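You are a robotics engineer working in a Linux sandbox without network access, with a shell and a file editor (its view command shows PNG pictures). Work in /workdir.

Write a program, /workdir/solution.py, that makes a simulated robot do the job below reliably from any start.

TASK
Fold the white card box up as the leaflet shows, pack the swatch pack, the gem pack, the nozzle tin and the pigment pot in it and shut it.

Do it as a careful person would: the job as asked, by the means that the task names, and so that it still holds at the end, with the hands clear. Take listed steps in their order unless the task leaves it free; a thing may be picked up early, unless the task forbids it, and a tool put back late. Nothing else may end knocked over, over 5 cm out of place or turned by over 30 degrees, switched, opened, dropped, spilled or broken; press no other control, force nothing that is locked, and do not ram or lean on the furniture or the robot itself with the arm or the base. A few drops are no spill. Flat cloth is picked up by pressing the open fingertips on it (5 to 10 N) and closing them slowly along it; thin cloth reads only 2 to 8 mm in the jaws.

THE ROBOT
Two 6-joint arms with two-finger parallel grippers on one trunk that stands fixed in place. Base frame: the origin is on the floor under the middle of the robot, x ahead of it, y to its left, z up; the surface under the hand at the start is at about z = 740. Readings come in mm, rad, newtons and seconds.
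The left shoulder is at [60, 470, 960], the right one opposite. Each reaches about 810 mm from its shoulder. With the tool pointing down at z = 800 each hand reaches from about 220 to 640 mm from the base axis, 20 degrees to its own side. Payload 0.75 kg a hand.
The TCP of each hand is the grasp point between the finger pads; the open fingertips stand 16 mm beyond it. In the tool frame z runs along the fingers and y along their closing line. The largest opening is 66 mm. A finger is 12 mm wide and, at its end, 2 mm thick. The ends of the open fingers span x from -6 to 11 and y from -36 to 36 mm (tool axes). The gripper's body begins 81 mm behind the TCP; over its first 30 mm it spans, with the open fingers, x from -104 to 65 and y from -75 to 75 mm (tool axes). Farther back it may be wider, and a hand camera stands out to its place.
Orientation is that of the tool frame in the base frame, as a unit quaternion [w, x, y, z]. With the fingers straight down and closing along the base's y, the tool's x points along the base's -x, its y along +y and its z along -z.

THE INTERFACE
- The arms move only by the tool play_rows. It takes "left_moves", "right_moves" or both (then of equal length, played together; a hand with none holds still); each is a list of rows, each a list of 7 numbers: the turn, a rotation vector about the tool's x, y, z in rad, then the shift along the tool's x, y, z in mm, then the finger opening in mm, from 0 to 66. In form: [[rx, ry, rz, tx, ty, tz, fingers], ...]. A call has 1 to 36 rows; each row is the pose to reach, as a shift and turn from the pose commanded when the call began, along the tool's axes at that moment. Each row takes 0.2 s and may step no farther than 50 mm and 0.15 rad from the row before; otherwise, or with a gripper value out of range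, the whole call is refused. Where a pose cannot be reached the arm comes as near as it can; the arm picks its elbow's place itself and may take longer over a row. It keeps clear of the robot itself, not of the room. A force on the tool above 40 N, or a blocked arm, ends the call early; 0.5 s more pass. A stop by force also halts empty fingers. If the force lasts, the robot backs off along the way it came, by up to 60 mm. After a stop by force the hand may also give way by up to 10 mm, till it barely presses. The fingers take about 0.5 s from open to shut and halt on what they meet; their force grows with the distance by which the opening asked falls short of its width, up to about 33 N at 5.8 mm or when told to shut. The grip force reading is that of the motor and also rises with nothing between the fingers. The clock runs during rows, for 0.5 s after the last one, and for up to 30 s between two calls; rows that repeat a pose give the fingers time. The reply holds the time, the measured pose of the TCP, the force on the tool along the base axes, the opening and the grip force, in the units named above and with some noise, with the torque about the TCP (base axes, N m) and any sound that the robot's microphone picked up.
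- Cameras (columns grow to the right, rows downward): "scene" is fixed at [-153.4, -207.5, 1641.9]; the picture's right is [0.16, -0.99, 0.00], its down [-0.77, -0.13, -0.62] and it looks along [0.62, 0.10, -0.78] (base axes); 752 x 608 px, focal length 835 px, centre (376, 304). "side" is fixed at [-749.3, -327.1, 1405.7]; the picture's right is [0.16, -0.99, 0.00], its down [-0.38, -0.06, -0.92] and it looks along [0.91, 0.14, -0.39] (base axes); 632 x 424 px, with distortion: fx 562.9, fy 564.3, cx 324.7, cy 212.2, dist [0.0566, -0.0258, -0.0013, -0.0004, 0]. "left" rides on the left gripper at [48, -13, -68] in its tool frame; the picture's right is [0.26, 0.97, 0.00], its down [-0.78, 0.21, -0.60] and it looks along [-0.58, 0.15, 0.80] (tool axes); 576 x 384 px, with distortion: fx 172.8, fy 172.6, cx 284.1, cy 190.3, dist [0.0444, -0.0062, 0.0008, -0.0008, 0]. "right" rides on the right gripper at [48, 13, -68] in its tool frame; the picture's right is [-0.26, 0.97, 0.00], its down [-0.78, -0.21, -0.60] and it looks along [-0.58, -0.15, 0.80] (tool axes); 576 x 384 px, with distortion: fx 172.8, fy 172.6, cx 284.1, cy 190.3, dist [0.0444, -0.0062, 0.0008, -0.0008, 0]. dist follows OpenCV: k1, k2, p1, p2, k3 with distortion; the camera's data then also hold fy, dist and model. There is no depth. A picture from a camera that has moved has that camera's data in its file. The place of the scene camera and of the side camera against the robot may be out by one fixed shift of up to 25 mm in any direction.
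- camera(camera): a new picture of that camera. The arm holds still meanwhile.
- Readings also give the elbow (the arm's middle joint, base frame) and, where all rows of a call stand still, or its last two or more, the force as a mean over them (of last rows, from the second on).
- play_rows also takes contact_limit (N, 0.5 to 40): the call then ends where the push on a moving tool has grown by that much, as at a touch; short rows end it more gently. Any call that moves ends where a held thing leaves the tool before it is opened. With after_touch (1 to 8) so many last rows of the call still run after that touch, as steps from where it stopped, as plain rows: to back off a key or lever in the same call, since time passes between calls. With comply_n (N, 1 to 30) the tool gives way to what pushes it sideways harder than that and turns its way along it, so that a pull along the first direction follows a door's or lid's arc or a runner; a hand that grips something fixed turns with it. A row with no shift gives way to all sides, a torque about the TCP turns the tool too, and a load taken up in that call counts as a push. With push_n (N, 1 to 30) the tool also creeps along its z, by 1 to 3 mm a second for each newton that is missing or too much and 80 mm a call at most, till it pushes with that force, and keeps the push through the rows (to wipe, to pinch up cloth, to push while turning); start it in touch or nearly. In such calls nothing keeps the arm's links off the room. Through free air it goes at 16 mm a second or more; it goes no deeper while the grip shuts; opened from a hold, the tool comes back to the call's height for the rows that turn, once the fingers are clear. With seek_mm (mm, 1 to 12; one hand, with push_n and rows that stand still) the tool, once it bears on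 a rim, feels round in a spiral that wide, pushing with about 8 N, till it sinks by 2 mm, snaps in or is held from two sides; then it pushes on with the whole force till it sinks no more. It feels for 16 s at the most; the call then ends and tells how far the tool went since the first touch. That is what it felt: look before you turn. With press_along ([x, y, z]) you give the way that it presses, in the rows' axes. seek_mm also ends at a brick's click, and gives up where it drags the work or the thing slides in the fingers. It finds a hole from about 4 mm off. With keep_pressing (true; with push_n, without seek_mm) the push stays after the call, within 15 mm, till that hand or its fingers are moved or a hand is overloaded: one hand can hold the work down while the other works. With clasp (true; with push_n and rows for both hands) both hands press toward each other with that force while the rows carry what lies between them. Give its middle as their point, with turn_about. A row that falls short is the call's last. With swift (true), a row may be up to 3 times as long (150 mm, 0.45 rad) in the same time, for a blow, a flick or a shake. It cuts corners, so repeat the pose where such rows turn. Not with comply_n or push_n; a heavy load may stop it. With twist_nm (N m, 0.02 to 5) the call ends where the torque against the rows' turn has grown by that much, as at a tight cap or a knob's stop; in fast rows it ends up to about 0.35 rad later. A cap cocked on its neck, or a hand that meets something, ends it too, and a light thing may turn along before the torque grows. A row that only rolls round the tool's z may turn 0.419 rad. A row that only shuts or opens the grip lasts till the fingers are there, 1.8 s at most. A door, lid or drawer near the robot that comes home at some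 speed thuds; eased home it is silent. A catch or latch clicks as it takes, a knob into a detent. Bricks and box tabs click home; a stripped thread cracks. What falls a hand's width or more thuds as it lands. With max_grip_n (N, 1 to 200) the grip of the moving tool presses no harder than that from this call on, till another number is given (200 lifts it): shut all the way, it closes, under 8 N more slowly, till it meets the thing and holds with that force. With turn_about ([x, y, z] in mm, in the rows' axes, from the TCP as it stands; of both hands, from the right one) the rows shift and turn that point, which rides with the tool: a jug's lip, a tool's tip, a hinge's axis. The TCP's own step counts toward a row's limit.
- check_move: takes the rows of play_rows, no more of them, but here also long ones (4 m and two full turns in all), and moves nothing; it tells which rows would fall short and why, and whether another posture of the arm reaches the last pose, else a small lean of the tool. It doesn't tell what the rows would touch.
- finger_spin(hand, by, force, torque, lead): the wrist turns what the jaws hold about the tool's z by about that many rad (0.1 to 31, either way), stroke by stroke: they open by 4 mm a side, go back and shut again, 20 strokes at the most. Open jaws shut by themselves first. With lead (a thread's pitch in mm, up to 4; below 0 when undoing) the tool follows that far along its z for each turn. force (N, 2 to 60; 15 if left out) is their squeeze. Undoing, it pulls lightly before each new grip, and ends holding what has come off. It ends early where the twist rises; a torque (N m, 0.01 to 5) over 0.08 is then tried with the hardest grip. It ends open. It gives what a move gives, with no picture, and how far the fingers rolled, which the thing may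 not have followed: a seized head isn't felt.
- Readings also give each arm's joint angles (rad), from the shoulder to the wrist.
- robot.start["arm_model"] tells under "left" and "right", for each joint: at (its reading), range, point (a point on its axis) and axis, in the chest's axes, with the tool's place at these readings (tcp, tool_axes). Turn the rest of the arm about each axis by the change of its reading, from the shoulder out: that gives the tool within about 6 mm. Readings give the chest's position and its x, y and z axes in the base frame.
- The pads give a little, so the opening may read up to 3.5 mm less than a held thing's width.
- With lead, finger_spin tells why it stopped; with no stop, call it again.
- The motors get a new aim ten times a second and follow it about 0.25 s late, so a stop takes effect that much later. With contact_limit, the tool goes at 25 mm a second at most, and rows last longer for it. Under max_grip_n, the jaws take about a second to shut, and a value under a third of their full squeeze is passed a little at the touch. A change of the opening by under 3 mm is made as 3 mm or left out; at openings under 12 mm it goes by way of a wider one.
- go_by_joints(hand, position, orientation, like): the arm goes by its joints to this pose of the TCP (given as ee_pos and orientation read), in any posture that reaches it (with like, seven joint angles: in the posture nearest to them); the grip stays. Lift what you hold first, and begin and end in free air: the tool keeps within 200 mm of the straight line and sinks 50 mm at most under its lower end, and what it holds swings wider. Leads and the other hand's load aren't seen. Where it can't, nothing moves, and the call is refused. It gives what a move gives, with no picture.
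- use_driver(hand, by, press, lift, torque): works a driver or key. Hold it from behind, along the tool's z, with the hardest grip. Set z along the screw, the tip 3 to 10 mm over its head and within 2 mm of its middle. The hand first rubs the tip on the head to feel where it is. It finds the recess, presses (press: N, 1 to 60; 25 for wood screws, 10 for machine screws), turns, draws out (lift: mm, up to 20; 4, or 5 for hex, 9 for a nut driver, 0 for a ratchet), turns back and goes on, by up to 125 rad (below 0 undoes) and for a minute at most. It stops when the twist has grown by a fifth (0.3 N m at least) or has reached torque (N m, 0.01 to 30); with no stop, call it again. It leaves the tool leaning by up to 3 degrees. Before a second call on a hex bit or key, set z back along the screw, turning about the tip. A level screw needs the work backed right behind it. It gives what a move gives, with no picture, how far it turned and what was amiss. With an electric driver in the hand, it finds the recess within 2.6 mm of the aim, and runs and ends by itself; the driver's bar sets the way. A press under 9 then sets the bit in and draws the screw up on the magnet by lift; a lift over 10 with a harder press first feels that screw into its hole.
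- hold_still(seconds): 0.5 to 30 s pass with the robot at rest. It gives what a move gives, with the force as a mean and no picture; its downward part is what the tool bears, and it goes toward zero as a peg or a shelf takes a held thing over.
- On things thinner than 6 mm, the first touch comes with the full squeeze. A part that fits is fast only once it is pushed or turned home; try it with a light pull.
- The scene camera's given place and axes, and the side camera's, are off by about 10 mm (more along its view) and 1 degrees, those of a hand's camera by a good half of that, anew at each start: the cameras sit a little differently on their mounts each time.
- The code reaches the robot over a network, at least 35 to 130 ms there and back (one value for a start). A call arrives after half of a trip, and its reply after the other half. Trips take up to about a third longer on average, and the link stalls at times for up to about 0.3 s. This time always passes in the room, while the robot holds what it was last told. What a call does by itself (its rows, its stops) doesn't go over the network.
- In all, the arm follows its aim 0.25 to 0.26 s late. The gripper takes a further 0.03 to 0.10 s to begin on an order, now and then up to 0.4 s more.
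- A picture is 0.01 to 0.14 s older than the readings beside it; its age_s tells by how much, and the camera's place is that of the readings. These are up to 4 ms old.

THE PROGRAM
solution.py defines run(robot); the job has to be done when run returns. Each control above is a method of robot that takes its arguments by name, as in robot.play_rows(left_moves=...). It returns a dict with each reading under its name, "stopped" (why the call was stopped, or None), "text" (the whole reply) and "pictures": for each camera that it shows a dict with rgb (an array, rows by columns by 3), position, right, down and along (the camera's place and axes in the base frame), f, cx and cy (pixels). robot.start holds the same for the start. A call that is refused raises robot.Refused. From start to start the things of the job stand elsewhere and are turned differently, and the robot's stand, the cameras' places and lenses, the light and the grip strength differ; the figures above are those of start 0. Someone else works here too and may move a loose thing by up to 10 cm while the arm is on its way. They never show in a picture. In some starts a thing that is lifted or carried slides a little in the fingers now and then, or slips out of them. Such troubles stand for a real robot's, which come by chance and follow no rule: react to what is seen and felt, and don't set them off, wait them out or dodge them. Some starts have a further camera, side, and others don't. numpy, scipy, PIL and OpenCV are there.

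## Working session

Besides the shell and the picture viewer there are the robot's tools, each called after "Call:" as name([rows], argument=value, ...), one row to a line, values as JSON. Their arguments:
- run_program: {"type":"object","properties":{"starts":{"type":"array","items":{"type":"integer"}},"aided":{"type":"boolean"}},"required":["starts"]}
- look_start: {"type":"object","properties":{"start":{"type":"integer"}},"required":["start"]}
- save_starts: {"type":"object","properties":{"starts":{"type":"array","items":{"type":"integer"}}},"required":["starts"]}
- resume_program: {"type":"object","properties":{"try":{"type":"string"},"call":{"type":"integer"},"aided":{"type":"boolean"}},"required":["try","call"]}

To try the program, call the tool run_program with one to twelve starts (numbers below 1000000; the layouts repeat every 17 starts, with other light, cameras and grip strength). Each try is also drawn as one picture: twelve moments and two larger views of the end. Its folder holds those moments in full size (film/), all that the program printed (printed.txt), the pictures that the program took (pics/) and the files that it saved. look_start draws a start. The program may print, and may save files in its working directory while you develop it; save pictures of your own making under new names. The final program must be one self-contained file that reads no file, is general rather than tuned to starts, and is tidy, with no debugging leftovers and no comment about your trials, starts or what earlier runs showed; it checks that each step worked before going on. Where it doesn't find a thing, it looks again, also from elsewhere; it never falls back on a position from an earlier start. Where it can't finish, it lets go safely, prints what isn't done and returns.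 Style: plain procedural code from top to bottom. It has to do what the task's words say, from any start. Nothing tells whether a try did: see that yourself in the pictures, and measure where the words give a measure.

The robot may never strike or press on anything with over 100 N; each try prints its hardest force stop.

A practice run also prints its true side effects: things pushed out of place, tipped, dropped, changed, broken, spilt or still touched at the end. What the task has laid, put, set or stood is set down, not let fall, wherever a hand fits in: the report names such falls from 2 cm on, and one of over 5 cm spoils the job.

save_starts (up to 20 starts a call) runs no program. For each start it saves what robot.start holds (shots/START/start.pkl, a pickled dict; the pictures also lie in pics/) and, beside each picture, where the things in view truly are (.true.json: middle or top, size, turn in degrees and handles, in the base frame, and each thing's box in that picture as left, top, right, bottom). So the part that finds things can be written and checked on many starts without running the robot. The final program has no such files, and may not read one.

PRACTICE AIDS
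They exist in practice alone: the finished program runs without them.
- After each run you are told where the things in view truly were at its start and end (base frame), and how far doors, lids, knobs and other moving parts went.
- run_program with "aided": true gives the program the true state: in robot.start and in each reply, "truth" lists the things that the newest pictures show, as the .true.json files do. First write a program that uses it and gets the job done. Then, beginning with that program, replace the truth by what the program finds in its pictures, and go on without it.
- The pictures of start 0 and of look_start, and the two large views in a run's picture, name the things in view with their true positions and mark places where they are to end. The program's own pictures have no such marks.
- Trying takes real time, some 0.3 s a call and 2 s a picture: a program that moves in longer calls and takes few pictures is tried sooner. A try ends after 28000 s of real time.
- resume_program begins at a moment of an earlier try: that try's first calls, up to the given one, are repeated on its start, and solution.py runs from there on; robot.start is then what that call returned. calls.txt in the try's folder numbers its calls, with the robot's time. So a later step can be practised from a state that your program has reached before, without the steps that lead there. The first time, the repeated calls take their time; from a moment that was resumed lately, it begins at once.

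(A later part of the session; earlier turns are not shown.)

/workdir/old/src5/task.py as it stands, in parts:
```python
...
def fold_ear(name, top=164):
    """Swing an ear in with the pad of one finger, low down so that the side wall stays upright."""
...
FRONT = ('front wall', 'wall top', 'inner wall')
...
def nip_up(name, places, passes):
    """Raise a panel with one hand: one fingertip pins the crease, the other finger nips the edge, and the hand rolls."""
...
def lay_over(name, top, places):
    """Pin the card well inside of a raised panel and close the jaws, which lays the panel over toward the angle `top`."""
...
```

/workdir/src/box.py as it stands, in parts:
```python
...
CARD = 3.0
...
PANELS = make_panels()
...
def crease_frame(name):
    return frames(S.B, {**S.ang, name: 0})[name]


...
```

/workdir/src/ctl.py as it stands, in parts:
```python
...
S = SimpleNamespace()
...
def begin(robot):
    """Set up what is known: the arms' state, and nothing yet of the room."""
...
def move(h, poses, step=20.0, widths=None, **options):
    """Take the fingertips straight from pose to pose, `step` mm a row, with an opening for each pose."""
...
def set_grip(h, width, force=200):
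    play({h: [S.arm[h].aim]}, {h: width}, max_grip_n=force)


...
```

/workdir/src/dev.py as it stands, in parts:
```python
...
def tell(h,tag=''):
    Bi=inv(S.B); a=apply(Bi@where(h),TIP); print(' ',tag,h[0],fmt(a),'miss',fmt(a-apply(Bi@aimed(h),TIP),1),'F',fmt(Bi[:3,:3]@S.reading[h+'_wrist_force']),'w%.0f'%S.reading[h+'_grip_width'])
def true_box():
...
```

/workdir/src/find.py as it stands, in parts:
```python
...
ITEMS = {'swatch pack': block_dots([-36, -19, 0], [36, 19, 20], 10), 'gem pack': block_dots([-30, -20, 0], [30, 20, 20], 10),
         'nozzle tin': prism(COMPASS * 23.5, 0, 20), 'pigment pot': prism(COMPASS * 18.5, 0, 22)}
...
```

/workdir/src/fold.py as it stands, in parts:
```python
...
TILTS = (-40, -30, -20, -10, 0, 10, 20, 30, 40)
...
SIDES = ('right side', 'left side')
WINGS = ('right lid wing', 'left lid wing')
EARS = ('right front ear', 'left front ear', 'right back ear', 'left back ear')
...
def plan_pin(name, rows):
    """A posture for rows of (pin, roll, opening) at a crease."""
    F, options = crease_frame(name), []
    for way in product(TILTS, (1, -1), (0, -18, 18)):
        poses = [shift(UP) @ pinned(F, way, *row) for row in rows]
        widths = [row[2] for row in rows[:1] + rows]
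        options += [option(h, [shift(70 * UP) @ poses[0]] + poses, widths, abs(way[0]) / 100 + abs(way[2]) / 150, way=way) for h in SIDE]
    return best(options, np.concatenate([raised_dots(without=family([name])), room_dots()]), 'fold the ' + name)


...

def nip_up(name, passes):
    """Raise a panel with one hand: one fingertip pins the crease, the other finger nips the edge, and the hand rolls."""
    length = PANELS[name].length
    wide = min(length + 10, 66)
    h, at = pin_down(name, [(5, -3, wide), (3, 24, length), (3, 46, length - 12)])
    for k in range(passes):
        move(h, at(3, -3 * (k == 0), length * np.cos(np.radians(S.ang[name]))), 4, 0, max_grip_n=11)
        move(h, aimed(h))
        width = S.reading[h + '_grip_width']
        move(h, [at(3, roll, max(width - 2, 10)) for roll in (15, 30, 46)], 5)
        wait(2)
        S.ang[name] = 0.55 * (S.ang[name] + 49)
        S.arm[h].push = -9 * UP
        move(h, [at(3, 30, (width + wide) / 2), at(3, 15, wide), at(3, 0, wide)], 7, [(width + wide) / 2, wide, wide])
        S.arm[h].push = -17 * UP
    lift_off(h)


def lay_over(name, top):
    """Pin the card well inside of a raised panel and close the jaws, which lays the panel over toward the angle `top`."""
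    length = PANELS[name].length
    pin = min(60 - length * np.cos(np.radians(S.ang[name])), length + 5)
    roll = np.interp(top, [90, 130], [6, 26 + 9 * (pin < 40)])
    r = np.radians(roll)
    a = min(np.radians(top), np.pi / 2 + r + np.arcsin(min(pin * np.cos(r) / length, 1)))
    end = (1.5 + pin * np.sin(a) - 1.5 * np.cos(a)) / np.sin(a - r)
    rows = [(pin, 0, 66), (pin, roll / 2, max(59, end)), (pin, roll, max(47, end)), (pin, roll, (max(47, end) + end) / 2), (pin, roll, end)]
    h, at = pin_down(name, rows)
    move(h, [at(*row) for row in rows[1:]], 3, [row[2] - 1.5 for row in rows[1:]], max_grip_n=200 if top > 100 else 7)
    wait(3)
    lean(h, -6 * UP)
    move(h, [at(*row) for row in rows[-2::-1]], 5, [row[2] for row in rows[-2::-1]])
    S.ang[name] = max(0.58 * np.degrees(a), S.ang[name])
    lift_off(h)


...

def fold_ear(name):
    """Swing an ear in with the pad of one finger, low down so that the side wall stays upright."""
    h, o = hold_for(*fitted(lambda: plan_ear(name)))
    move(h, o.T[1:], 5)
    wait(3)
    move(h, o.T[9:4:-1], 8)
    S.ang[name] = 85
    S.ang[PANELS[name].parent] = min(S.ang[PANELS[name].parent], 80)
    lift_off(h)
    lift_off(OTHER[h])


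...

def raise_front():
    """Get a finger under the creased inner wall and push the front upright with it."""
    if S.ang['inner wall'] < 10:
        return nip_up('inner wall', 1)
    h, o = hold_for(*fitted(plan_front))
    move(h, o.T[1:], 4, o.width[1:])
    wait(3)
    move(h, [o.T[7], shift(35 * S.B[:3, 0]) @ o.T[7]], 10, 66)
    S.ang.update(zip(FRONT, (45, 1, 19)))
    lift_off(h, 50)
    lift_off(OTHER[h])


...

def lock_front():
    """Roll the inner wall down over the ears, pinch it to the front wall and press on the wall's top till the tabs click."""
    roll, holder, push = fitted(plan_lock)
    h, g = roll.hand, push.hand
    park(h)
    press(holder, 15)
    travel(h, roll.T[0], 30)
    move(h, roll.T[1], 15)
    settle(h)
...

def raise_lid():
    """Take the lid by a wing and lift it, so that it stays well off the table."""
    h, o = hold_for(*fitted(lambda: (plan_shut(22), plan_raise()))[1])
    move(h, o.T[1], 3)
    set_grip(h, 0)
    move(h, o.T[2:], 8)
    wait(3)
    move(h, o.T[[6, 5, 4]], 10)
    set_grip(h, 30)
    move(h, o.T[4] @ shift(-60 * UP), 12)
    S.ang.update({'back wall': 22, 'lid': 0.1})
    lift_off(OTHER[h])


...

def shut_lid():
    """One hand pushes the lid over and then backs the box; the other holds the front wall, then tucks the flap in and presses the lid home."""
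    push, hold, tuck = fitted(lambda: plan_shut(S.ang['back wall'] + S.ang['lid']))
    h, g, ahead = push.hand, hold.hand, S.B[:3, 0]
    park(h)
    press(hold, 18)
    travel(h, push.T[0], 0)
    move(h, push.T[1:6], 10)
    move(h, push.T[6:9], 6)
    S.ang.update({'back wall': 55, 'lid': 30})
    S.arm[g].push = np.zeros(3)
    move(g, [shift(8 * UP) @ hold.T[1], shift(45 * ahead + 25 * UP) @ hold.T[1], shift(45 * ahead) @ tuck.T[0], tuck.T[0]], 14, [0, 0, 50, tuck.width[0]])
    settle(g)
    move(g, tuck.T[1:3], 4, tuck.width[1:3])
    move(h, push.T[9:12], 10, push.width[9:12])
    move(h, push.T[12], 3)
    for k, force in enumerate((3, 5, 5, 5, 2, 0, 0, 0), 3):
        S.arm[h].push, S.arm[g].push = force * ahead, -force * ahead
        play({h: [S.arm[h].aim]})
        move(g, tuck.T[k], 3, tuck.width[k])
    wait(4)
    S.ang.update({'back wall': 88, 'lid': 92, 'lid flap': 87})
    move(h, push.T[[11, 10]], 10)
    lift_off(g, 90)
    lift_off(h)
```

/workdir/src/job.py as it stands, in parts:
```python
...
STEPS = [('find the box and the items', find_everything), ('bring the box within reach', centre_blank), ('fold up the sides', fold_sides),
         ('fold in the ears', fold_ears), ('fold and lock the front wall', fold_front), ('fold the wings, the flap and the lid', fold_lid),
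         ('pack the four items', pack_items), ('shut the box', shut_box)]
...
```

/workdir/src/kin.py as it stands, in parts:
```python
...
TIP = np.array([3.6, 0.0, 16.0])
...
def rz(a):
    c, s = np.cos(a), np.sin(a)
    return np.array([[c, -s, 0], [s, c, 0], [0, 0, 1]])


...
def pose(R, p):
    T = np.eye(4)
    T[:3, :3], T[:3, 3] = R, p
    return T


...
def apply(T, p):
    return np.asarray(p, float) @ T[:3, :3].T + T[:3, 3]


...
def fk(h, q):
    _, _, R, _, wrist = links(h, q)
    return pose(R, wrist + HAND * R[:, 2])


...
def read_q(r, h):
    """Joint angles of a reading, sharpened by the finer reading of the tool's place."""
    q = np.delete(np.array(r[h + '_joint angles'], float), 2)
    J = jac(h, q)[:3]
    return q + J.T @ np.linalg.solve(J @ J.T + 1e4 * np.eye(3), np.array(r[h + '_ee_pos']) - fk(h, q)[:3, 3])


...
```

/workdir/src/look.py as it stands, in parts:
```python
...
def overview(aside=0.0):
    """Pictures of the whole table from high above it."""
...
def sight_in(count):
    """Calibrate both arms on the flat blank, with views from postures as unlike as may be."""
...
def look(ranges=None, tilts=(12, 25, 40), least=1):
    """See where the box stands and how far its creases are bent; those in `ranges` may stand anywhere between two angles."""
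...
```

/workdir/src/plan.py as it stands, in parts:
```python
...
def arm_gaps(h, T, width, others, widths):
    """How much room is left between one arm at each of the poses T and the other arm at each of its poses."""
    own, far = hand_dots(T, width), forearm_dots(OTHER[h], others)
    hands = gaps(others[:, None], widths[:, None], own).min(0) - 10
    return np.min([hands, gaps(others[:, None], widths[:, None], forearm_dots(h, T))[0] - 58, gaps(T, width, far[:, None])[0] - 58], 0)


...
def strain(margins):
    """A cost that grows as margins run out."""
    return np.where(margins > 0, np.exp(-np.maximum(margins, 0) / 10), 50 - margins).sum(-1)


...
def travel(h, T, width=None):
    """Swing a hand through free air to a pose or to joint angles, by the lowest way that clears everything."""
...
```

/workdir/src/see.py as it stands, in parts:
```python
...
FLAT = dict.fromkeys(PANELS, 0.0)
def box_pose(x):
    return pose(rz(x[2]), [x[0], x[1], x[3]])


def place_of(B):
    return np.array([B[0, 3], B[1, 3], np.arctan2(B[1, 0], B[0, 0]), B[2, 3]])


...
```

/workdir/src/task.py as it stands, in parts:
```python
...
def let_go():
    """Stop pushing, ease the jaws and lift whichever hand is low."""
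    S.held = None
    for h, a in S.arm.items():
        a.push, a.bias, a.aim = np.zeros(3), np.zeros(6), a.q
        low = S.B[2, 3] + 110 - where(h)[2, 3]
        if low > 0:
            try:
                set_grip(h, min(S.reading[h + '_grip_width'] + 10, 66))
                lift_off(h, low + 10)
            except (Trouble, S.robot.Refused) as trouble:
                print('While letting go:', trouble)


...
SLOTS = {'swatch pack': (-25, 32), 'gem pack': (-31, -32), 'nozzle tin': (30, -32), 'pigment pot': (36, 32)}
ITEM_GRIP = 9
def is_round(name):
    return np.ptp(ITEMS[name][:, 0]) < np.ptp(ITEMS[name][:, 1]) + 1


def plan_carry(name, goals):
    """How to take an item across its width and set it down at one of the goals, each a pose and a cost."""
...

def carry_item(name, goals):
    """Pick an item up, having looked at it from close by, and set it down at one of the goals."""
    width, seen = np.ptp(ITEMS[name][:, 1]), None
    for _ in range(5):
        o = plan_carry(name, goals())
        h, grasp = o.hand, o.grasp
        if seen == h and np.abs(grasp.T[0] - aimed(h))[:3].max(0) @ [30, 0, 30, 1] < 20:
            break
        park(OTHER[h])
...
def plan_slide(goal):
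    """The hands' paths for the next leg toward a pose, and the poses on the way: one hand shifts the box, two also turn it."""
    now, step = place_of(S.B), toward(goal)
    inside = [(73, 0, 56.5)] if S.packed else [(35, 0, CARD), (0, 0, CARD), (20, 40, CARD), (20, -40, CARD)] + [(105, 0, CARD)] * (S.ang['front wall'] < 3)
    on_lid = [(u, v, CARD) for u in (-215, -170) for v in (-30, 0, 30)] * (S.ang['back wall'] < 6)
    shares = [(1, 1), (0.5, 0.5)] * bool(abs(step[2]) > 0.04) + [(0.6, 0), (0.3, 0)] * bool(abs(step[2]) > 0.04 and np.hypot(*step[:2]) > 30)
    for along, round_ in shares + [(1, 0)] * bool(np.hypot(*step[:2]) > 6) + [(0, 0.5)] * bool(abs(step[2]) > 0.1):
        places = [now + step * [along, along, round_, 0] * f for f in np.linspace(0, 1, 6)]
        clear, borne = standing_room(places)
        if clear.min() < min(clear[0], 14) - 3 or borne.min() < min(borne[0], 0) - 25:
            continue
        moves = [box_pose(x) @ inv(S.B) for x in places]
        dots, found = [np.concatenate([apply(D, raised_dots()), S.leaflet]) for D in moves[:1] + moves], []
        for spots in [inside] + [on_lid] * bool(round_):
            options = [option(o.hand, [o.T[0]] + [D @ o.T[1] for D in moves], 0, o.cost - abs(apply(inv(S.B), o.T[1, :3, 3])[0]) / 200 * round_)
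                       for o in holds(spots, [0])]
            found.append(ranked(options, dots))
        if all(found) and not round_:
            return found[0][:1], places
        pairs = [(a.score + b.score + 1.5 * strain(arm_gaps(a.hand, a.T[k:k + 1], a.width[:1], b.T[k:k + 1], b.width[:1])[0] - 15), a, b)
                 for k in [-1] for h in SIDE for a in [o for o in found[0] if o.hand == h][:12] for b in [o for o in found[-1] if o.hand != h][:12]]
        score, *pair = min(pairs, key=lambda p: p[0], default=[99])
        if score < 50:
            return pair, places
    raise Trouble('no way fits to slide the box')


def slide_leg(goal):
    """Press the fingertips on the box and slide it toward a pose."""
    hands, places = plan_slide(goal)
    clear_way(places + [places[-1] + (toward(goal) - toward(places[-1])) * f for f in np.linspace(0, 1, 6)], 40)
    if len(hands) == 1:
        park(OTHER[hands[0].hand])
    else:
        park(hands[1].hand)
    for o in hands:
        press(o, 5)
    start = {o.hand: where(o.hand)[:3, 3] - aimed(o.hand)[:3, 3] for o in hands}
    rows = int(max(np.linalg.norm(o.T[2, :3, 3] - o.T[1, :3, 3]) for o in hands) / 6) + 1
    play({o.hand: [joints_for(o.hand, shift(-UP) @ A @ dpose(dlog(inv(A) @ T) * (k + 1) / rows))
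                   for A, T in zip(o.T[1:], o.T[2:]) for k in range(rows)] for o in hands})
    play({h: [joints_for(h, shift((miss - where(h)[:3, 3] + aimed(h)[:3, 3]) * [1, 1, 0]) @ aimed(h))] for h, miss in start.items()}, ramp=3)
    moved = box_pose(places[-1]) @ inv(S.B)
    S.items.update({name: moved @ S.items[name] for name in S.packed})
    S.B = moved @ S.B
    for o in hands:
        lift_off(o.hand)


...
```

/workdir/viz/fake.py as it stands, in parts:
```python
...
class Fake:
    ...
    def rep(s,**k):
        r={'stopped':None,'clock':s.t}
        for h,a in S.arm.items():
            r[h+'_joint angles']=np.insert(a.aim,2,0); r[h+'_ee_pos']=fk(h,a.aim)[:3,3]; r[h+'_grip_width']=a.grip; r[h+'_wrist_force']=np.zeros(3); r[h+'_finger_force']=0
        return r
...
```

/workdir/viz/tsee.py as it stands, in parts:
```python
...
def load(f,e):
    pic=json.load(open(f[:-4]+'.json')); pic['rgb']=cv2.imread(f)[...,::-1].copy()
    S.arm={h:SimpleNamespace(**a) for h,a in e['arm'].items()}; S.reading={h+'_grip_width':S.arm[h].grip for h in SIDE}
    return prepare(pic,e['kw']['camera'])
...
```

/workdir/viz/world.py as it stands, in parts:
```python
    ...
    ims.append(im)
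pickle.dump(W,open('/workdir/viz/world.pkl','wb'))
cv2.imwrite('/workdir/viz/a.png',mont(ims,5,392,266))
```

View /workdir/viz/a.png

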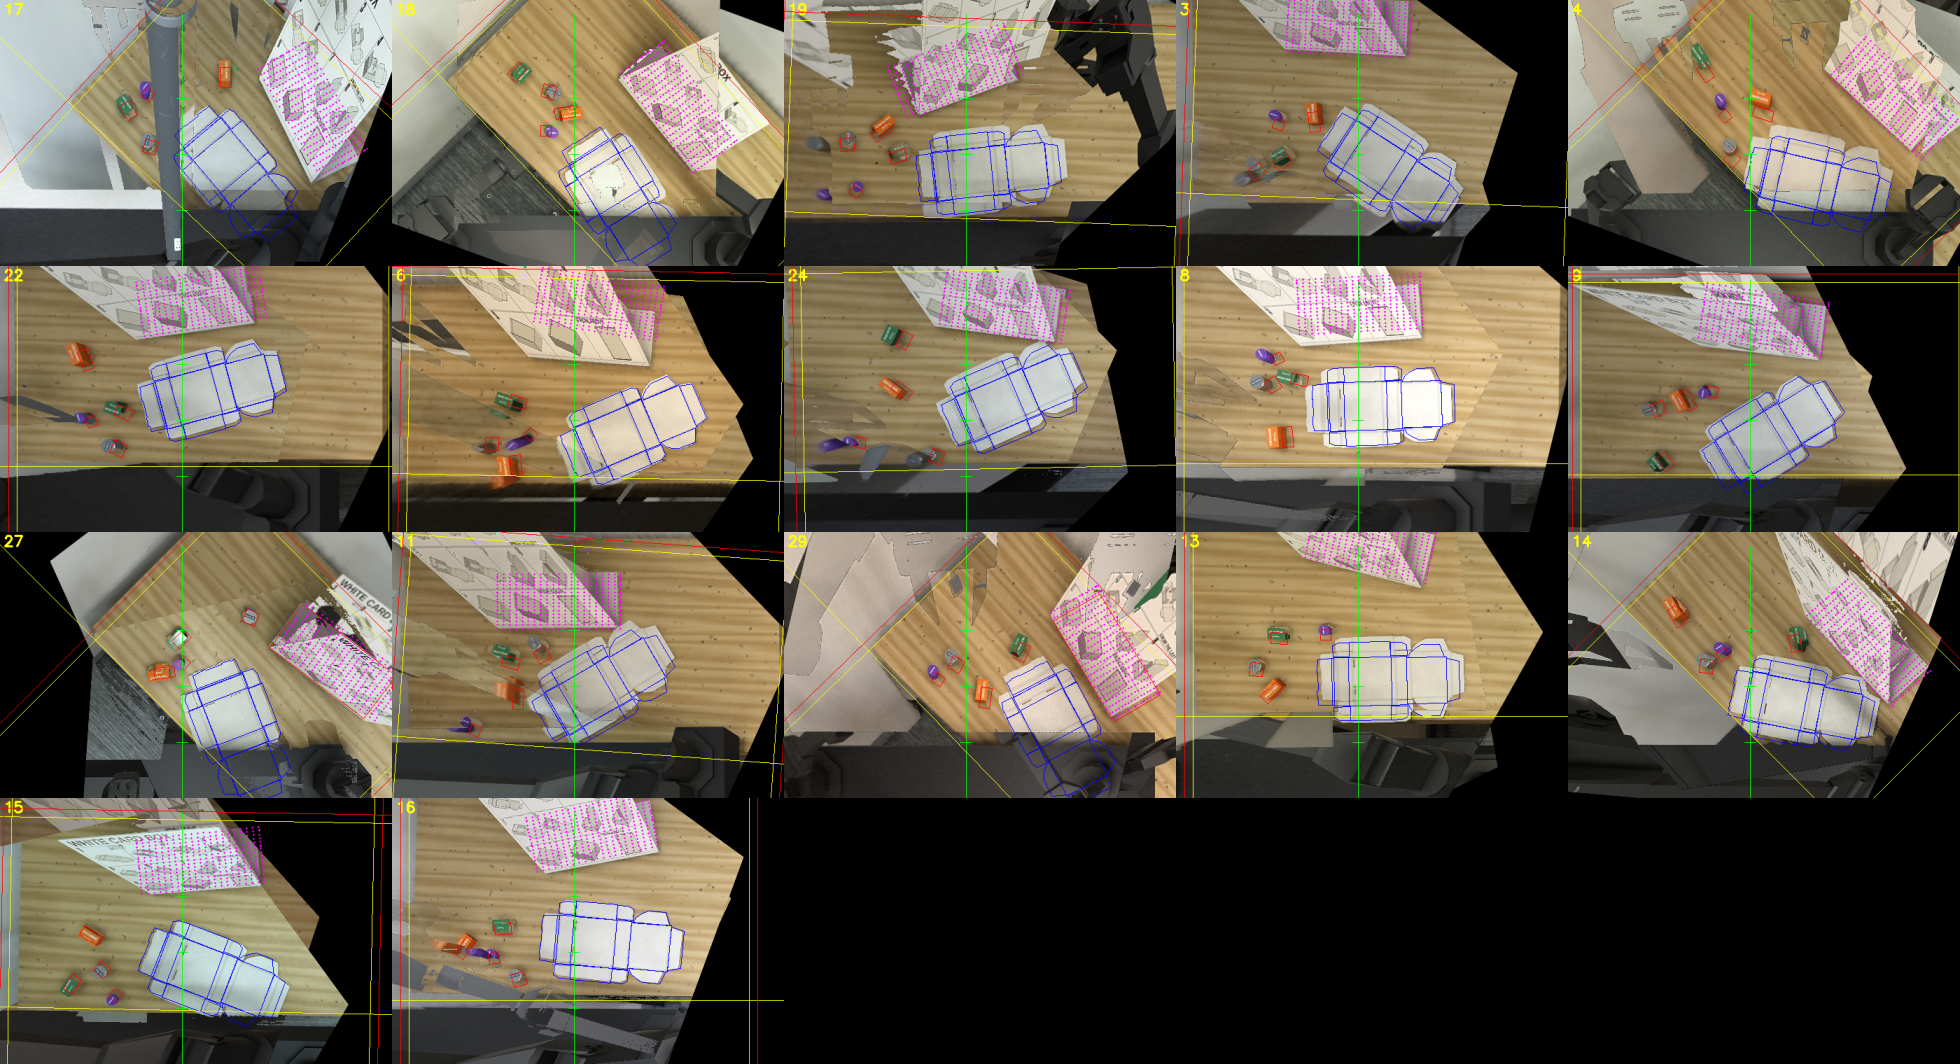

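```bash
cd /workdir && cat > viz/dry.py <<'EOF'
# offline dry run with an ideal robot: checks planning only.  usage: dry.py [-v] layouts...
import sys,pickle,time,traceback,os,copy
os.environ['OMP_NUM_THREADS']=os.environ['OPENBLAS_NUM_THREADS']='1'
src=''.join(open('/workdir/src/%s.py'%n).read() for n in 'kin ctl box vis see find plan look task fold job'.split())
open('/tmp/dry_src.py','w').write(src); exec(compile(src,'/tmp/dry_src.py','exec'))
np.set_printoptions(precision=1,suppress=True,linewidth=200)
W=pickle.load(open('/workdir/viz/world.pkl','rb')); V='-v' in sys.argv
def fmt(v,d=0): return ','.join('%.*f'%(d,x) for x in v)
def pl(x): return fmt(x[:3]*[1,1,57.3])
OUT=[]
def say(s):
    OUT.append(s)
    if V: print(' ',s,flush=True)
class Refused(Exception): pass
class Fake:
    Refused=Refused
    def __init__(s,start): s.start=start; s.t=0; s.n=0; s.force=200
    def rep(s,**k):
        s.n+=1; s.t+=k.get('seconds',0); r={'stopped':None,'clock':s.t}
        for h,a in S.arm.items():
            q=np.delete(k['like'],2) if k.get('hand')==h else a.aim
            w=a.grip; tip=apply(fk(h,q),TIP)
            for name,T in S.items.items():
                if w==0 and (S.held==name or np.linalg.norm(tip-T[:3,3])<14) and s.force==ITEM_GRIP: w=np.ptp(ITEMS[name][:,1])-1
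            if w==0 and s.force==11: w=40
            r[h+'_joint angles']=np.insert(q,2,0); r[h+'_ee_pos']=fk(h,q)[:3,3]; r[h+'_grip_width']=w; r[h+'_wrist_force']=np.zeros(3); r[h+'_finger_force']=0
        if k.get('max_grip_n')==10: r['heard']='click, click'
        return r
    def play_rows(s,**k):
        s.force=k.get('max_grip_n',s.force); s.t+=.7+.2*max(len(v) for n,v in k.items() if 'moves' in n); return s.rep(**k)
    def __getattr__(s,k): return s.rep
def take(cam): S.robot.t+=2; return dict(cam=cam)
def fit_mount(*a): return None
def see_flat(*a): return SimpleNamespace(hand=a[0]['cam'],q=S.arm[a[0]['cam']].q,place=0)
def keep_views(fits): S.views+=fits; return np.zeros(len(S.views))
def check_box(h): pass
def find_item(name,pics): return [S.items[name]]
def note_items(*a): pass
def see_box(pics,B,angles,ranges): return SimpleNamespace(B=B,angles=dict(angles),share=1,sd=np.zeros(3),agree=dict.fromkeys(PANELS,99),count=dict.fromkeys(PANELS,99))
def survey(aside):
    w=copy.deepcopy(W[L]); S.pics=overview(aside); S.B,S.table,S.walls,S.leaflet,S.lens=w['B'],w['table'],w['walls'],w['leaflet'],w['lens']
    S.mounts={}; S.views=[]; S.places=[place_of(S.B)]; sight_in(3); S.items=w['items']
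def wrap(name,text):
    f=globals()[name]
    def g(*a,**k):
        t=time.process_time()
        try: return f(*a,**k)
        finally: say(text(*a)+('[%.0fs]'%(time.process_time()-t) if time.process_time()-t>8 else ''))
    globals()[name]=g
ab=lambda n:''.join(w[0] for w in n.split())
wrap('slide_leg',lambda g:'slide>'+pl(place_of(S.B)))
wrap('carry_item',lambda n,g:'%s>%s'%(n[:3],'box' if S.items[n][2,3]>741 else fmt(S.items[n][:2,3])))
if V:
    for n in ('nip_up','lay_over','fold_ear'): wrap(n,lambda p,*a,n=n:n+' '+p)
    for n in ('raise_front','lock_front','raise_lid','shut_lid'): wrap(n,lambda n=n:n)
_swing=swing
def swing(goals,grips=None):
    sc=sys._getframe(1).f_locals.get('scores')
    if sc and max(sc)<0: say('!travel(%s,%.0f)'%(sys._getframe(2).f_code.co_name,max(sc)))
    _swing(goals,grips)
_print=print
for L in [int(a) for a in sys.argv[1:] if a[0]!='-']:
    OUT.clear(); t0=time.time(); begin(Fake(pickle.load(open('/workdir/shots/2/start.pkl','rb'))))
    try:
        for what,step in STEPS:
            say('|'+step.__name__[:9]); step()
    except Exception as e:
        say('FAIL '+(str(e) if isinstance(e,Trouble) else traceback.format_exc()[-700:]))
    print('L%d %s cpu %.0f sim %.0f calls %d:'%(L,pl(place_of(W[L]['B'])),time.time()-t0,S.robot.t,S.robot.n),'' if V else ' '.join(OUT),flush=True)
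EOF
timeout 550 python3 viz/dry.py -v 8
```

```text
  |find_ever
  FAIL ce_of(S.B)]; sight_in(3); S.items=w['items']
                                                       ~~~~~~~~^^^
  File "/tmp/dry_src.py", line 1032, in sight_in
    if (keep_views(fits) < 2.5).sum() < 0.75 * (len(S.views) + sum(f not in S.views for f in fits)):
                                                               ~~~^^^^^^^^^^^^^^^^^^^^^^^^^^^^^^^^
  File "/tmp/dry_src.py", line 1032, in <genexpr>
    if (keep_views(fits) < 2.5).sum() < 0.75 * (len(S.views) + sum(f not in S.views for f in fits)):
                                                                   ^^^^^^^^^^^^^^^^
ValueError: The truth value of an array with more than one element is ambiguous. Use a.any() or a.all()

L8 451,-26,92 cpu 0 sim 81 calls 18: 
```

```bash
cd /workdir && python3 - <<'EOF'
p='src/look.py'; s=open(p).read()
s=s.replace("""    if (keep_views(fits) < 2.5).sum() < 0.75 * (len(S.views) + sum(f not in S.views for f in fits)):
""","""    taken = len(S.views) + len(fits)
    if (keep_views(fits) < 2.5).sum() < 0.7 * taken:
""")
open(p,'w').write(s)
EOF
timeout 550 python3 viz/dry.py -v 8
```

```text
  |find_ever
  |centre_bl
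  swa>356,350
  gem>572,446
  slide>412,10,92
  |fold_side
  nip_up right side
  nip_up right side
  lay_over right side
  slide>412,10,92
  nip_up left side
    return _wrapreduction(a, np.minimum, 'min', axis, None, out,
                          keepdims=keepdims, initial=initial, where=where)
    return ufunc.reduce(obj, axis, dtype, out, **passkwargs)
           ~~~~~~~~~~~~^^^^^^^^^^^^^^^^^^^^^^^^^^^^^^^^^^^^^
ValueError: setting an array element with a sequence. The requested array has an inhomogeneous shape after 2 dimensions. The detected shape was (3, 0) + inhomogeneous part.

L8 451,-26,92 cpu 4 sim 350 calls 118: 
```

```bash
cd /workdir && python3 - <<'EOF'
p='viz/dry.py'; s=open(p).read()
s=s.replace("traceback.format_exc()[-700:]","repr(e)[:150]+' '+' < '.join('%s:%d'%(f.name,f.lineno) for f in traceback.extract_tb(e.__traceback__)[::-1] if 'dry_src' in f.filename)")
s=s.replace("""        try: return f(*a,**k)
        finally: say(text(*a)+('[%.0fs]'%(time.process_time()-t) if time.process_time()-t>8 else ''))""","""        r=f(*a,**k); say(text(*a)+('[%.0fs]'%(time.process_time()-t) if time.process_time()-t>8 else '')); return r""")
open(p,'w').write(s)
EOF
timeout 550 python3 viz/dry.py -v 8 | tail -3
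```

```text
  lay_over right side
  FAIL ValueError('setting an array element with a sequence. The requested array has an inhomogeneous shape after 2 dimensions. The detected shape was (3, 0) arm_gaps:851 < plan_slide:1324 < slide_leg:1334 < <lambda>:1355 < persist:1392 < slide:1355 < fitted:1379 < pin_down:1432 < nip_up:1443 < work:1479 < persist:1392 < stand_up:1482 < fold_sides:1741
L8 451,-26,92 cpu 4 sim 350 calls 118: 
```

```bash
cd /workdir && python3 - <<'EOF'
p='src/task.py'; s=open(p).read()
old=s[s.index("        pairs = [(a.score + b.score"):s.index("        score, *pair = min(pairs")]
new="""        pairs = [(a.score + b.score + 1.5 * strain(arm_gaps(h, a.T[1:], a.width[1:], b.T[1:], b.width[1:]).diagonal().min(keepdims=True) - 15), a, b)
                 for h in SIDE for a in [o for o in found[0] if o.hand == h][:12] for b in [o for o in found[-1] if o.hand != h][:12]]
"""
s=s.replace(old,new); open(p,'w').write(s)
EOF
cat > viz/feas.py <<'EOF'
# which steps can be planned with the box at which poses
exec(open('/workdir/viz/dry.py').read().split("_print=print")[0])
begin(Fake(pickle.load(open('/workdir/shots/2/start.pkl','rb')))); S.table=W[8]['table']; S.lens=W[8]['lens']; S.leaflet=np.array([[2000,0,0.]])
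class Got(Exception): pass
def fitted(plan): raise Got(plan())
def sc(r):
    if isinstance(r,tuple): return max(sc(x) for x in r)
    return r.score
def tryit(f):
    try: f()
    except Got as g: return sc(g.args[0])
    except Trouble: return 99
UPS={'right side':80,'left side':80}; E={e:88 for e in EARS}; LOCK={**dict.fromkeys(SIDES+EARS,89),**dict(zip(FRONT,(89.5,86,93)))}; WG=dict.fromkeys(WINGS,88)
def slotplan(name):
    S.items={name:box_pose([350,300,0,740.])}
    try: raise Got(plan_carry(name,[(S.B @ pose(rz(np.radians(a)), [*SLOTS[name], CARD]), 0.0) for a in range(0, 360, 20 if is_round(name) else 180)]))
    finally: S.items={}
FULL={**LOCK,**WG,'lid flap':62,'back wall':22,'lid':.1}
TESTS={'nS+':({},lambda:nip_up('right side',3)),'lS+':({'right side':60},lambda:lay_over('right side',141)),
'nS-':({'right side':80},lambda:nip_up('left side',3)),'lS-':({'right side':80,'left side':60},lambda:lay_over('left side',141)),
**{SH:({**UPS,**{e:88 for e in EARS[:k]}},lambda k=k:fold_ear(EARS[k])) for k,SH in enumerate(['F+','F-','B+','B-'])},
'nIn':({**UPS,**E},lambda:nip_up('inner wall',1)),'fr':({**UPS,**E,'inner wall':22},raise_front),
'l2S+':({**UPS,**E,'front wall':45,'inner wall':19,'right side':72},lambda:lay_over('right side',93)),'l2S-':({**UPS,**E,'front wall':45,'inner wall':19,'left side':72},lambda:lay_over('left side',93)),
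'lock':({**UPS,**E,'front wall':45,'inner wall':19},lock_front),
'nW+':(LOCK,lambda:nip_up(WINGS[0],3)),'lW+':({**LOCK,WINGS[0]:60},lambda:lay_over(WINGS[0],162)),
'nW-':({**LOCK,WINGS[0]:88},lambda:nip_up(WINGS[1],3)),'lW-':({**LOCK,WINGS[0]:88,WINGS[1]:60},lambda:lay_over(WINGS[1],162)),
'nFl':({**LOCK,**WG},lambda:nip_up('lid flap',3)),'lFl':({**LOCK,**WG,'lid flap':54},lambda:lay_over('lid flap',105)),
'rais':({**LOCK,**WG,'lid flap':62},raise_lid),'shut':(FULL,shut_lid),
**{n[:3]:(FULL,lambda n=n:slotplan(n)) for n in ITEMS}}
def row(x,y,a,keys=None):
    out=[]
    for k,(an,f) in TESTS.items():
        if keys and k not in keys: continue
        S.B=box_pose([x,y,np.radians(a),740.]); S.ang={**FLAT,**an}; out.append(tryit(f))
    return out
if __name__=='__main__':
    keys=sys.argv[1].split(',') if sys.argv[1]!='all' else list(TESTS)
    print(' '*12+' '.join('%4s'%k for k in keys))
    for p in eval('list(product(%s))'%sys.argv[2]):
        t=time.time(); r=row(*p,keys); print('%3d %4d %3d'%p,' '.join('%4.1f'%v if v<50 else '   -' for v in r),'%.0fs'%(time.time()-t),flush=True)
EOF
timeout 550 python3 viz/feas.py all "(372,392,412,432),(-30,10,50),(90,)"
```

```text
             nS+  lS+  nS-  lS-   F+   F-   B+   B-  nIn   fr l2S+ l2S- lock  nW+  lW+  nW-  lW-  nFl  lFl rais shut  swa  gem  noz  pig
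372  -30  90    -  0.3  0.8  0.4  1.0  0.8  1.0  0.9    -  0.9  0.1  0.2  1.0    -  0.1  0.4  0.5  0.5  0.2  0.8  0.4  0.7  1.1  0.9  0.4 7s
372   10  90    -  0.3  0.9  0.5  1.0  1.0  1.1  0.9    -  0.9  0.1  0.3  1.0    -  0.1  0.3  0.5  0.5  0.2  0.8  0.4  0.4  0.7  0.6  0.4 7s
372   50  90    -  0.2  0.6  0.3  0.9  1.1  1.1  1.0    -  0.8  0.1  0.2  1.0    -  0.1  0.3  0.5  0.5  0.1  0.9  0.4  0.4  0.5  0.6  0.4 6s
392  -30  90  0.8  0.2  1.0  0.5  1.1  0.8  1.1  0.9    -  1.0  0.0  0.3  1.0  0.4  0.1  0.4  0.5  0.5  0.2  0.8  0.4  0.7  1.4  0.9  0.4 7s
392   10  90  0.9  0.4  1.5  0.6  1.0  1.0  1.1  1.0    -  0.9  0.0  0.4  1.0  0.4  0.1  0.3  0.5  0.5  0.1  0.9  0.4  0.5  0.9  0.6  0.4 7s
392   50  90  0.7  0.2  0.8  0.4  1.0  1.0  1.0  1.1    -  0.9  0.0  0.2  1.0  0.4  0.1  0.3  0.5  0.5  0.1  0.8  0.4  0.4  0.6  0.6  0.4 6s
412  -30  90  0.6  0.3    -  0.8  1.0  1.0  1.1  1.0    -  1.6  0.0  0.4  1.6  0.3  0.1  0.4  0.5  0.5  0.1  0.9  0.4  0.9  1.7  1.1  0.4 6s
412   10  90  0.8  0.4    -  0.9  1.0  1.0  1.1  1.2    -  1.0  0.1  0.6  1.0  0.3  0.1  0.3  0.5  0.5  0.1  0.9  0.4  0.6  1.0  0.7  0.4 7s
412   50  90  0.5  0.2  1.1  0.5  1.0  1.0  1.0  1.1    -  1.1  0.0  0.4  1.0  0.3  0.1  0.4  0.5  0.5  0.1    -  0.4  0.4  0.7  0.6  0.4 5s
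432  -30  90  0.8  0.4    -  1.2  1.0  1.0  1.1  1.2    -  1.5  0.0  0.5  1.6  0.3  0.1  0.4  0.6  0.5  0.1  0.8  0.4  1.0  2.1  1.7  0.5 5s
432   10  90  0.9  0.5    -  1.4  1.0  1.0  1.0  1.1    -  1.0  0.1  0.8  1.0  0.3  0.1  0.4  0.5  0.5  0.1  0.8  0.4  0.7  1.2  0.9  0.4 6s
432   50  90  0.6  0.4    -  1.1  1.1  1.0  1.1  1.0    -  1.1  0.0  0.4  1.0  0.3  0.1  0.5  0.5  0.5  0.1    -  0.4  0.4  0.8  0.6  0.4 4s
```

```bash
cd /workdir && grep -n "def crease" -A32 old/src5/task.py | head -90; grep -n "def nip_up" -A24 old/src5/task.py
```

```text
32:def crease(name, angle, spots):
33-    """Start a fold of a flat panel: one finger pins the card by the crease, the other nips the edge, and the hand rolls."""
34-    F, length, options = crease_frame(name), PANELS[name].length, []
35-    wide, steps = min(length + 13, 66), np.linspace(0, angle, 4)
36-    for tilt in TILTS:
37-        for flip in (1, -1):
38-            for w in spots:
39-                start = on_tip(stance(tilt, 3, flip), [length + 5 - wide, w, CARD / 2], -flip * wide / 2)
40-                poses = [F @ shift([0, 0, 70]) @ start] + [F @ pitch(a) @ start for a in steps]
41-                options += [option(h, poses, wide, abs(tilt) / 100 + abs(w) / 300, tag=(tilt, flip, w)) for h in SIDE]
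42-    o = best(options, np.concatenate([raised_dots(), room_dots()]), None, 'crease the ' + name)
43-    h = o.hand
44-    print('  crease', name, h, o.tag, o.margins)
45-    park(OTHER[h])
46-    press(o, 18)
47-    set_grip(h, 0, 11)
48-    move(h, [shift([0, 0, -1]) @ T for T in o.T[2:]], 3)
49-    print('   width', S.reading[h + '_grip_width'])
50-    lean(h, [0, 0, -6])
51-    set_grip(h, 66)
52-    lift_off(h)
53-    S.ang[name] = 0.45 * angle
54-
55-
56-def work_held(name, options, angles, panel, spots, what):
57-    """Choose how one hand folds a panel through the angles while the other holds, and put the holding hand down."""
58-    dots = [np.concatenate([raised_dots(a, without=name), room_dots()]) for a in angles]
59-    swept = [raised_dots(a) for a in angles]
60-    workers = ranked(options, dots, swept)
61-    near = frames(S.B, S.ang)[name[0]][:3, 3]
62-    holders = ranked(holds(panel, spots, near), np.unique(np.concatenate(swept + [room_dots()]).round(), axis=0))
63-    worker, holder = best_pair(workers, holders, what)
64-    park(worker.hand)
250:def nip_up(name, places, passes):
251-    """Raise a panel with one hand: one fingertip pins the crease, the other finger nips the edge, and the hand rolls."""
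252-    length = PANELS[name].length
253-    wide = min(length + 10, 66)
254-    h, at = pin_down(name, [(5, -3, wide), (3, 24, length), (3, 46, length - 12)], places)
255-    def t(n): tell(h,n+' '+ang(h,SHORT[name]))
256-    for k in range(passes):
257-        move(h, at(3, -3 * (k == 0), length * np.cos(np.radians(S.ang[name]))), 4, 0, max_grip_n=11)
258-        move(h, aimed(h))
259-        width = S.reading[h + '_grip_width']
260-        move(h, [at(3, roll, max(width - 2, 10)) for roll in (15, 30, 46)], 5)
261-        S.robot.hold_still(seconds=2); t('rolled %.1f'%width)
262-        S.ang[name] = 0.55 * (S.ang[name] + 49)
263-        S.arm[h].push = np.array([0, 0, -9.0])
264-        move(h, [at(3, 30, (width + wide) / 2), at(3, 15, wide), at(3, 0, wide)], 7, [(width + wide) / 2, wide, wide])
265-        S.arm[h].push = np.array([0, 0, -17.0 * (k + 1 < passes)])
266-    lift_off(h, 55)
267-
268-
269-def lay_over(name, top, places):
270-    """Pin the card well inside of a raised panel and close the jaws, which lays the panel over toward the angle `top`."""
271-    length, now = PANELS[name].length, np.radians(S.ang[name])
272-    pin = min(60 - length * np.cos(now), length + 5)
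273-    roll = np.interp(top, [90, 130], [6, 26 + 9 * (pin < 40)])
274-    r = np.radians(roll)
```

```bash
cd /workdir && grep -n "crease(" old/src5/*.py src/exp*.py | head; grep -h -i -B1 -A4 "crease inner" runs/0{2,3,4}*/printed.txt | head -40
```

```text
old/src5/exp7.py:5:    crease('inner wall',40,(-15,0,15)); observe()
old/src5/exp7.py:7:        crease(side,44,(-45,-20,0,20,45)); observe()
old/src5/task.py:32:def crease(name, angle, spots):
src/exp7.py:5:    crease('inner wall',40,(-15,0,15)); observe()
src/exp7.py:7:        crease(side,44,(-45,-20,0,20,45)); observe()
== mark placed call 43 t 76.9
  crease inner wall left (0, -1, 0) [31.4 34.6 83.3 45.8]
   width 49.8
[62]  t=111: [ 420.    3. -268.] S+=0 S-=0 F+=0 F-=0 B+=0 B-=0 fw=0 top=0 in=14 bw=0
  crease right side right (-10, -1, 45) [33.2 23.9 37.9 99. ]
   width 50.0
--
[58]  t=99: [ 406.   13. -267.] S+=0 S-=0 F+=0 F-=0 B+=0 B-=0 fw=0 top=0 in=0 bw=0
  crease inner wall left (0, 1, 0) [38.6 34.6 99.  32.2]
   width 53.0
[76]  t=124: [ 407.   14. -267.] S+=0 S-=0 F+=0 F-=0 B+=0 B-=0 fw=0 top=0 in=11 bw=0
  crease right side left (0, 1, -45) [33.1 27.8 20.7 48.2]
   width 49.8
```

```bash
cd /workdir && python3 - <<'EOF'
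p='src/fold.py'; s=open(p).read()
s=s.replace("""    F, options = crease_frame(name), []
    for way in product(TILTS, (1, -1), (0, -18, 18)):
""","""    F, rim, options = crease_frame(name), PANELS[name].rim, []
    span = rim[rim[:, 0] > PANELS[name].length - 4, 1].max()
    for way in product(TILTS, (1, -1), span * np.array([0, -0.3, 0.3, -0.6, 0.6])):
""")
s=s.replace("abs(way[0]) / 100 + abs(way[2]) / 150, way=way)","abs(way[0]) / 100 + abs(way[2]) / span / 4, way=way)")
s=s.replace("def nip_up(name, passes):","def nip_up(name, passes, top=46):")
s=s.replace("[(5, -3, wide), (3, 24, length), (3, 46, length - 12)]","[(5, -3, wide), (3, top / 2, length), (3, top, length - 12)]")
s=s.replace("move(h, [at(3, roll, max(width - 2, 10)) for roll in (15, 30, 46)], 5)","move(h, [at(3, top * k / 3, max(width - 2, 10)) for k in (1, 2, 3)], 5)")
s=s.replace("S.ang[name] = 0.55 * (S.ang[name] + 49)","S.ang[name] = 0.55 * (S.ang[name] + top)")
s=s.replace("return nip_up('inner wall', 1)","return nip_up('inner wall', 1, 36)")
s=s.replace("for k in range(passes):\n        move(h, at(3, -3 * (k == 0)","for again in range(passes):\n        move(h, at(3, 0 if again else -3")
open(p,'w').write(s)
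p='viz/feas.py'; s=open(p).read()
s=s.replace("nip_up('inner wall',1)","nip_up('inner wall',1,36)"); open(p,'w').write(s)
EOF
sed -n 30,52p src/fold.py
timeout 550 python3 viz/feas.py all "(372,392,412,432),(-60,-20,20),(75,90,105)"
```

```text
def pin_down(name, rows):
    """Press the inner fingertip down by a crease; gives the hand and its pose for any (pin, roll, opening)."""
    o = fitted(lambda: plan_pin(name, rows))
    F = crease_frame(name)
    park(OTHER[o.hand])
    press(o, 17)
    return o.hand, lambda *row: pinned(F, o.way, *row)


def nip_up(name, passes, top=46):
    """Raise a panel with one hand: one fingertip pins the crease, the other finger nips the edge, and the hand rolls."""
    length = PANELS[name].length
    wide = min(length + 10, 66)
    h, at = pin_down(name, [(5, -3, wide), (3, top / 2, length), (3, top, length - 12)])
    for again in range(passes):
        move(h, at(3, 0 if again else -3, length * np.cos(np.radians(S.ang[name]))), 4, 0, max_grip_n=11)
        move(h, aimed(h))
        width = S.reading[h + '_grip_width']
        move(h, [at(3, top * k / 3, max(width - 2, 10)) for k in (1, 2, 3)], 5)
        wait(2)
        S.ang[name] = 0.55 * (S.ang[name] + top)
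        S.arm[h].push = -9 * UP
        move(h, [at(3, 30, (width + wide) / 2), at(3, 15, wide), at(3, 0, wide)], 7, [(width + wide) / 2, wide, wide])
             nS+  lS+  nS-  lS-   F+   F-   B+   B-  nIn   fr l2S+ l2S- lock  nW+  lW+  nW-  lW-  nFl  lFl rais shut  swa  gem  noz  pig
372  -60  75  1.6  0.2  0.3  0.2  0.9  0.9    -  1.0  1.1  0.9  0.2  0.0  1.3    -    -  0.4  0.5  0.6  0.1  0.8  0.8  1.0  2.4  2.6  0.4 5s
372  -60  90    -  0.2  0.5  0.2  1.1  0.8  1.0  0.9  1.2  1.0  0.1  0.1  1.1    -  0.1  0.4  0.6  0.5  0.1  0.4  0.4  1.0  1.7  1.0  0.4 6s
372  -60 105  1.0  0.2  0.8  0.3    -  1.0  1.1  1.2  1.4  0.9  0.1  0.2  1.0  0.3  0.1  0.7  0.7  0.5  0.1  0.7  0.4  1.0  1.3  0.9  0.5 4s
372  -20  75  1.2  0.3  0.4  0.3  0.9  0.8    -  1.2  0.9  1.0  0.1  0.1  1.7    -    -  0.4  0.5  0.5  0.1  0.8  0.8  0.5  1.2  0.9  0.4 5s
372  -20  90    -  0.3  0.7  0.4  1.0  1.0  1.0  0.9  0.9  0.9  0.1  0.2  1.1    -  0.1  0.4  0.5  0.5  0.1  0.8  0.4  0.6  1.0  0.7  0.4 6s
372  -20 105  1.1  0.3  0.6  0.4    -  0.9  1.2  1.3  0.9  0.9  0.1  0.3  1.1  0.3  0.1  0.5  0.6  0.5  0.1  0.7  0.4  0.7  1.0  0.6  0.4 6s
372   20  75  1.1  0.3  0.6  0.4  1.1  1.0    -  1.1  0.8  1.6  0.1  0.3  1.5    -    -  0.4  0.5  0.5  0.1    -  0.8  0.4  0.7  0.6  0.4 4s
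372   20  90    -  0.3  0.7  0.4  1.0  1.0  1.1  1.0  0.8  0.8  0.1  0.3  1.0    -  0.1  0.3  0.5  0.5  0.1  0.8  0.4  0.4  0.7  0.6  0.4 7s
372   20 105  1.2  0.3  0.4  0.3    -  0.9  1.2  1.2  0.8  1.0  0.1  0.2  0.9  0.3  0.1  0.5  0.6  0.5  0.1  0.6  0.4  0.4  0.7  0.6  0.4 6s
392  -60  75  0.6  0.1  0.4  0.2  0.9  1.3  2.1  1.1  1.3  0.9  0.1  0.1  1.0    -  1.2  0.4  0.5  0.5  0.1  0.8  0.8  1.0    -    -  0.5 5s
392  -60  90  0.6  0.1  0.6  0.3  1.0  1.1  1.1  1.2  1.4  1.6  0.0  0.2  1.6  0.4  0.1  0.4  0.6  0.5  0.1  0.5  0.4  1.0  2.0  1.4  0.5 6s
392  -60 105  0.5  0.2  1.0  0.5  1.2  1.2  1.2  1.3  2.0  1.0  0.0  0.3  1.0  0.3  0.1  0.7  0.7  0.5  0.1  0.7  0.4  1.0  1.7  1.0  0.6 5s
392  -20  75  0.9  0.2  0.5  0.3  0.9  0.9  2.0  1.1  1.0  0.9  0.1  0.2  1.0    -  1.2  0.4  0.5  0.5  0.1  1.1  0.5  0.6  1.7  1.1  0.4 6s
392  -20  90  0.8  0.3  0.9  0.4  1.0  0.8  1.1  0.9  0.9  1.0  0.0  0.3  1.0  0.4  0.1  0.4  0.5  0.5  0.1  0.8  0.4  0.7  1.2  0.9  0.4 7s
392  -20 105  0.7  0.4  0.8  0.4  1.3  0.9  1.2  1.3  0.9  0.9  0.0  0.4  1.1  0.3  0.1  0.6  0.6  0.5  0.1  0.7  0.4  0.7  1.0  0.7  0.4 6s
392   20  75  0.7  0.4  0.8  0.4  1.1  1.0  2.0  1.0  0.8  1.1  0.0  0.3  1.2    -  1.2  0.3  0.5  0.5  0.1    -  0.5  0.4  0.9  0.6  0.4 5s
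392   20  90  0.8  0.3  0.9  0.4  1.0  1.0  1.1  1.0  0.8  0.9  0.0  0.4  1.0  0.4  0.1  0.3  0.5  0.5  0.1  0.9  0.4  0.4  0.8  0.6  0.4 7s
392   20 105  0.9  0.2  0.5  0.3  1.3  0.9  1.1  1.0  0.8  1.0  0.0  0.2  1.1  0.3  0.1  0.9  0.7  0.5  0.1  0.5  0.4  0.5  0.7  0.6  0.4 6s
412  -60  75  0.4  0.1  0.5  0.3  0.9    -  1.2  1.2  1.5  1.0  0.1  0.1    -    -  0.3  0.4  0.5  0.5  0.1  0.8  0.8  1.2    -    -  0.9 3s
412  -60  90  0.4  0.2  0.9  0.4  1.1  1.0  1.2  1.2  1.8  0.9  0.0  0.2  1.5  0.3  0.1  0.4  0.6  0.5  0.1  0.7  0.6  1.1    -    -  0.9 4s
412  -60 105  0.5  0.3  1.4  0.7  0.9  1.1  1.4  1.1    -  0.8  0.0  0.4  1.0  0.3  0.1  0.8  0.7  0.5  0.1  0.5  0.4  1.2  1.9  1.3  1.0 5s
412  -20  75  0.6  0.2  0.6  0.4  0.9  1.3  1.3  1.1  1.0  0.8  0.1  0.3  1.0    -  0.3  0.3  0.5  0.5  0.1  0.4  0.4  0.7  2.1  1.6  0.4 5s
412  -20  90  0.6  0.3  1.2  0.6  1.0  1.1  1.1  1.0  1.0  1.6  0.0  0.4  1.4  0.3  0.1  0.3  0.5  0.5  0.1  0.9  0.4  0.8  1.6  1.0  0.4 6s
412  -20 105  0.8  0.4  0.9  0.5  1.2  0.9  1.1  1.0  1.0  0.9  0.0  0.5  1.0  0.3  0.1  0.9  0.6  0.5  0.1  0.6  0.4  0.9  1.1  0.9  0.4 6s
412   20  75  0.8  0.4  0.9  0.5  0.9  1.0  1.3  1.1  0.9  1.0  0.0  0.4  1.2    -  0.3  0.3  0.5  0.5  0.1  0.8  0.4  0.4  1.1  0.8  0.4 5s
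412   20  90  0.6  0.3  1.2  0.6  0.9  1.0  1.0  1.1  0.8  0.9  0.0  0.5  1.0  0.3  0.1  0.3  0.5  0.5  0.1  0.8  0.4  0.5  1.0  0.6  0.4 6s
412   20 105  0.6  0.2  0.6  0.4  1.3  0.9  1.0  1.3  0.8  0.9  0.1  0.3  1.0  0.3  0.1  1.5  0.8  0.5  0.1  0.5  0.4  0.6  0.9  0.6  0.4 5s
432  -60  75  0.4  0.2  0.6  0.3  0.9    -  1.2  1.1    -  1.0  0.0  0.2    -  0.8  0.1  0.4  0.5  0.5  0.1  0.8  0.8  1.7    -    -  1.2 3s
432  -60  90  0.4  0.3    -  0.5  1.1  1.0  1.2  1.3    -  1.0  0.0  0.3  1.6  0.3  0.1  0.4  0.6  0.5  0.1  0.9  0.9  1.6    -    -  1.1 4s
432  -60 105  0.7  0.4  1.4  0.9  1.0  1.1  1.3  1.1    -  0.8  0.0  0.7  1.7  0.3  0.1  1.2  0.7  0.5  0.1  0.5  0.5  1.6  2.4    -  1.0 4s
432  -20  75  0.6  0.3  0.8  0.5  0.9  2.2  1.1  1.0  1.1  1.5  0.1  0.3  1.0  0.8  0.1  0.3  0.5  0.5  0.1  0.7  0.7  0.9    -  2.1  0.4 5s
432  -20  90  0.7  0.4    -  1.0  1.0  1.0  1.1  1.2  1.1  1.6  0.0  0.6  1.7  0.3  0.1  0.4  0.5  0.5  0.1  0.8  0.4  1.0  1.9  1.3  0.4 5s
432  -20 105  0.7  0.4  1.1  0.6  1.2  1.2  1.1  1.3  1.3  1.0  0.0  0.7  1.0  0.3  0.1  1.8  0.8  0.5  0.1  0.5  0.4  1.0  1.6  0.9  0.4 4s
432   20  75  0.7  0.4  1.1  0.6  0.9  1.2  1.2  1.1  0.9  0.9  0.0  0.6  1.0  0.8  0.1  0.3  0.5  0.5  0.1    -  0.4  0.5  1.5  1.0  0.4 4s
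432   20  90  0.7  0.4    -  1.0  1.0  1.0  1.1  1.1  0.9  1.0  0.1  0.8  1.0  0.3  0.1  0.4  0.5  0.5  0.1  0.8  0.4  0.6  1.1  0.9  0.4 5s
432   20 105  0.6  0.3  0.8  0.5  1.3  0.9  1.1  2.3  0.9  0.9  0.1  0.4  1.0  0.6  0.3    -  0.9  0.5  0.1  0.5  0.4  0.6  1.0  0.7  0.4 4s
```

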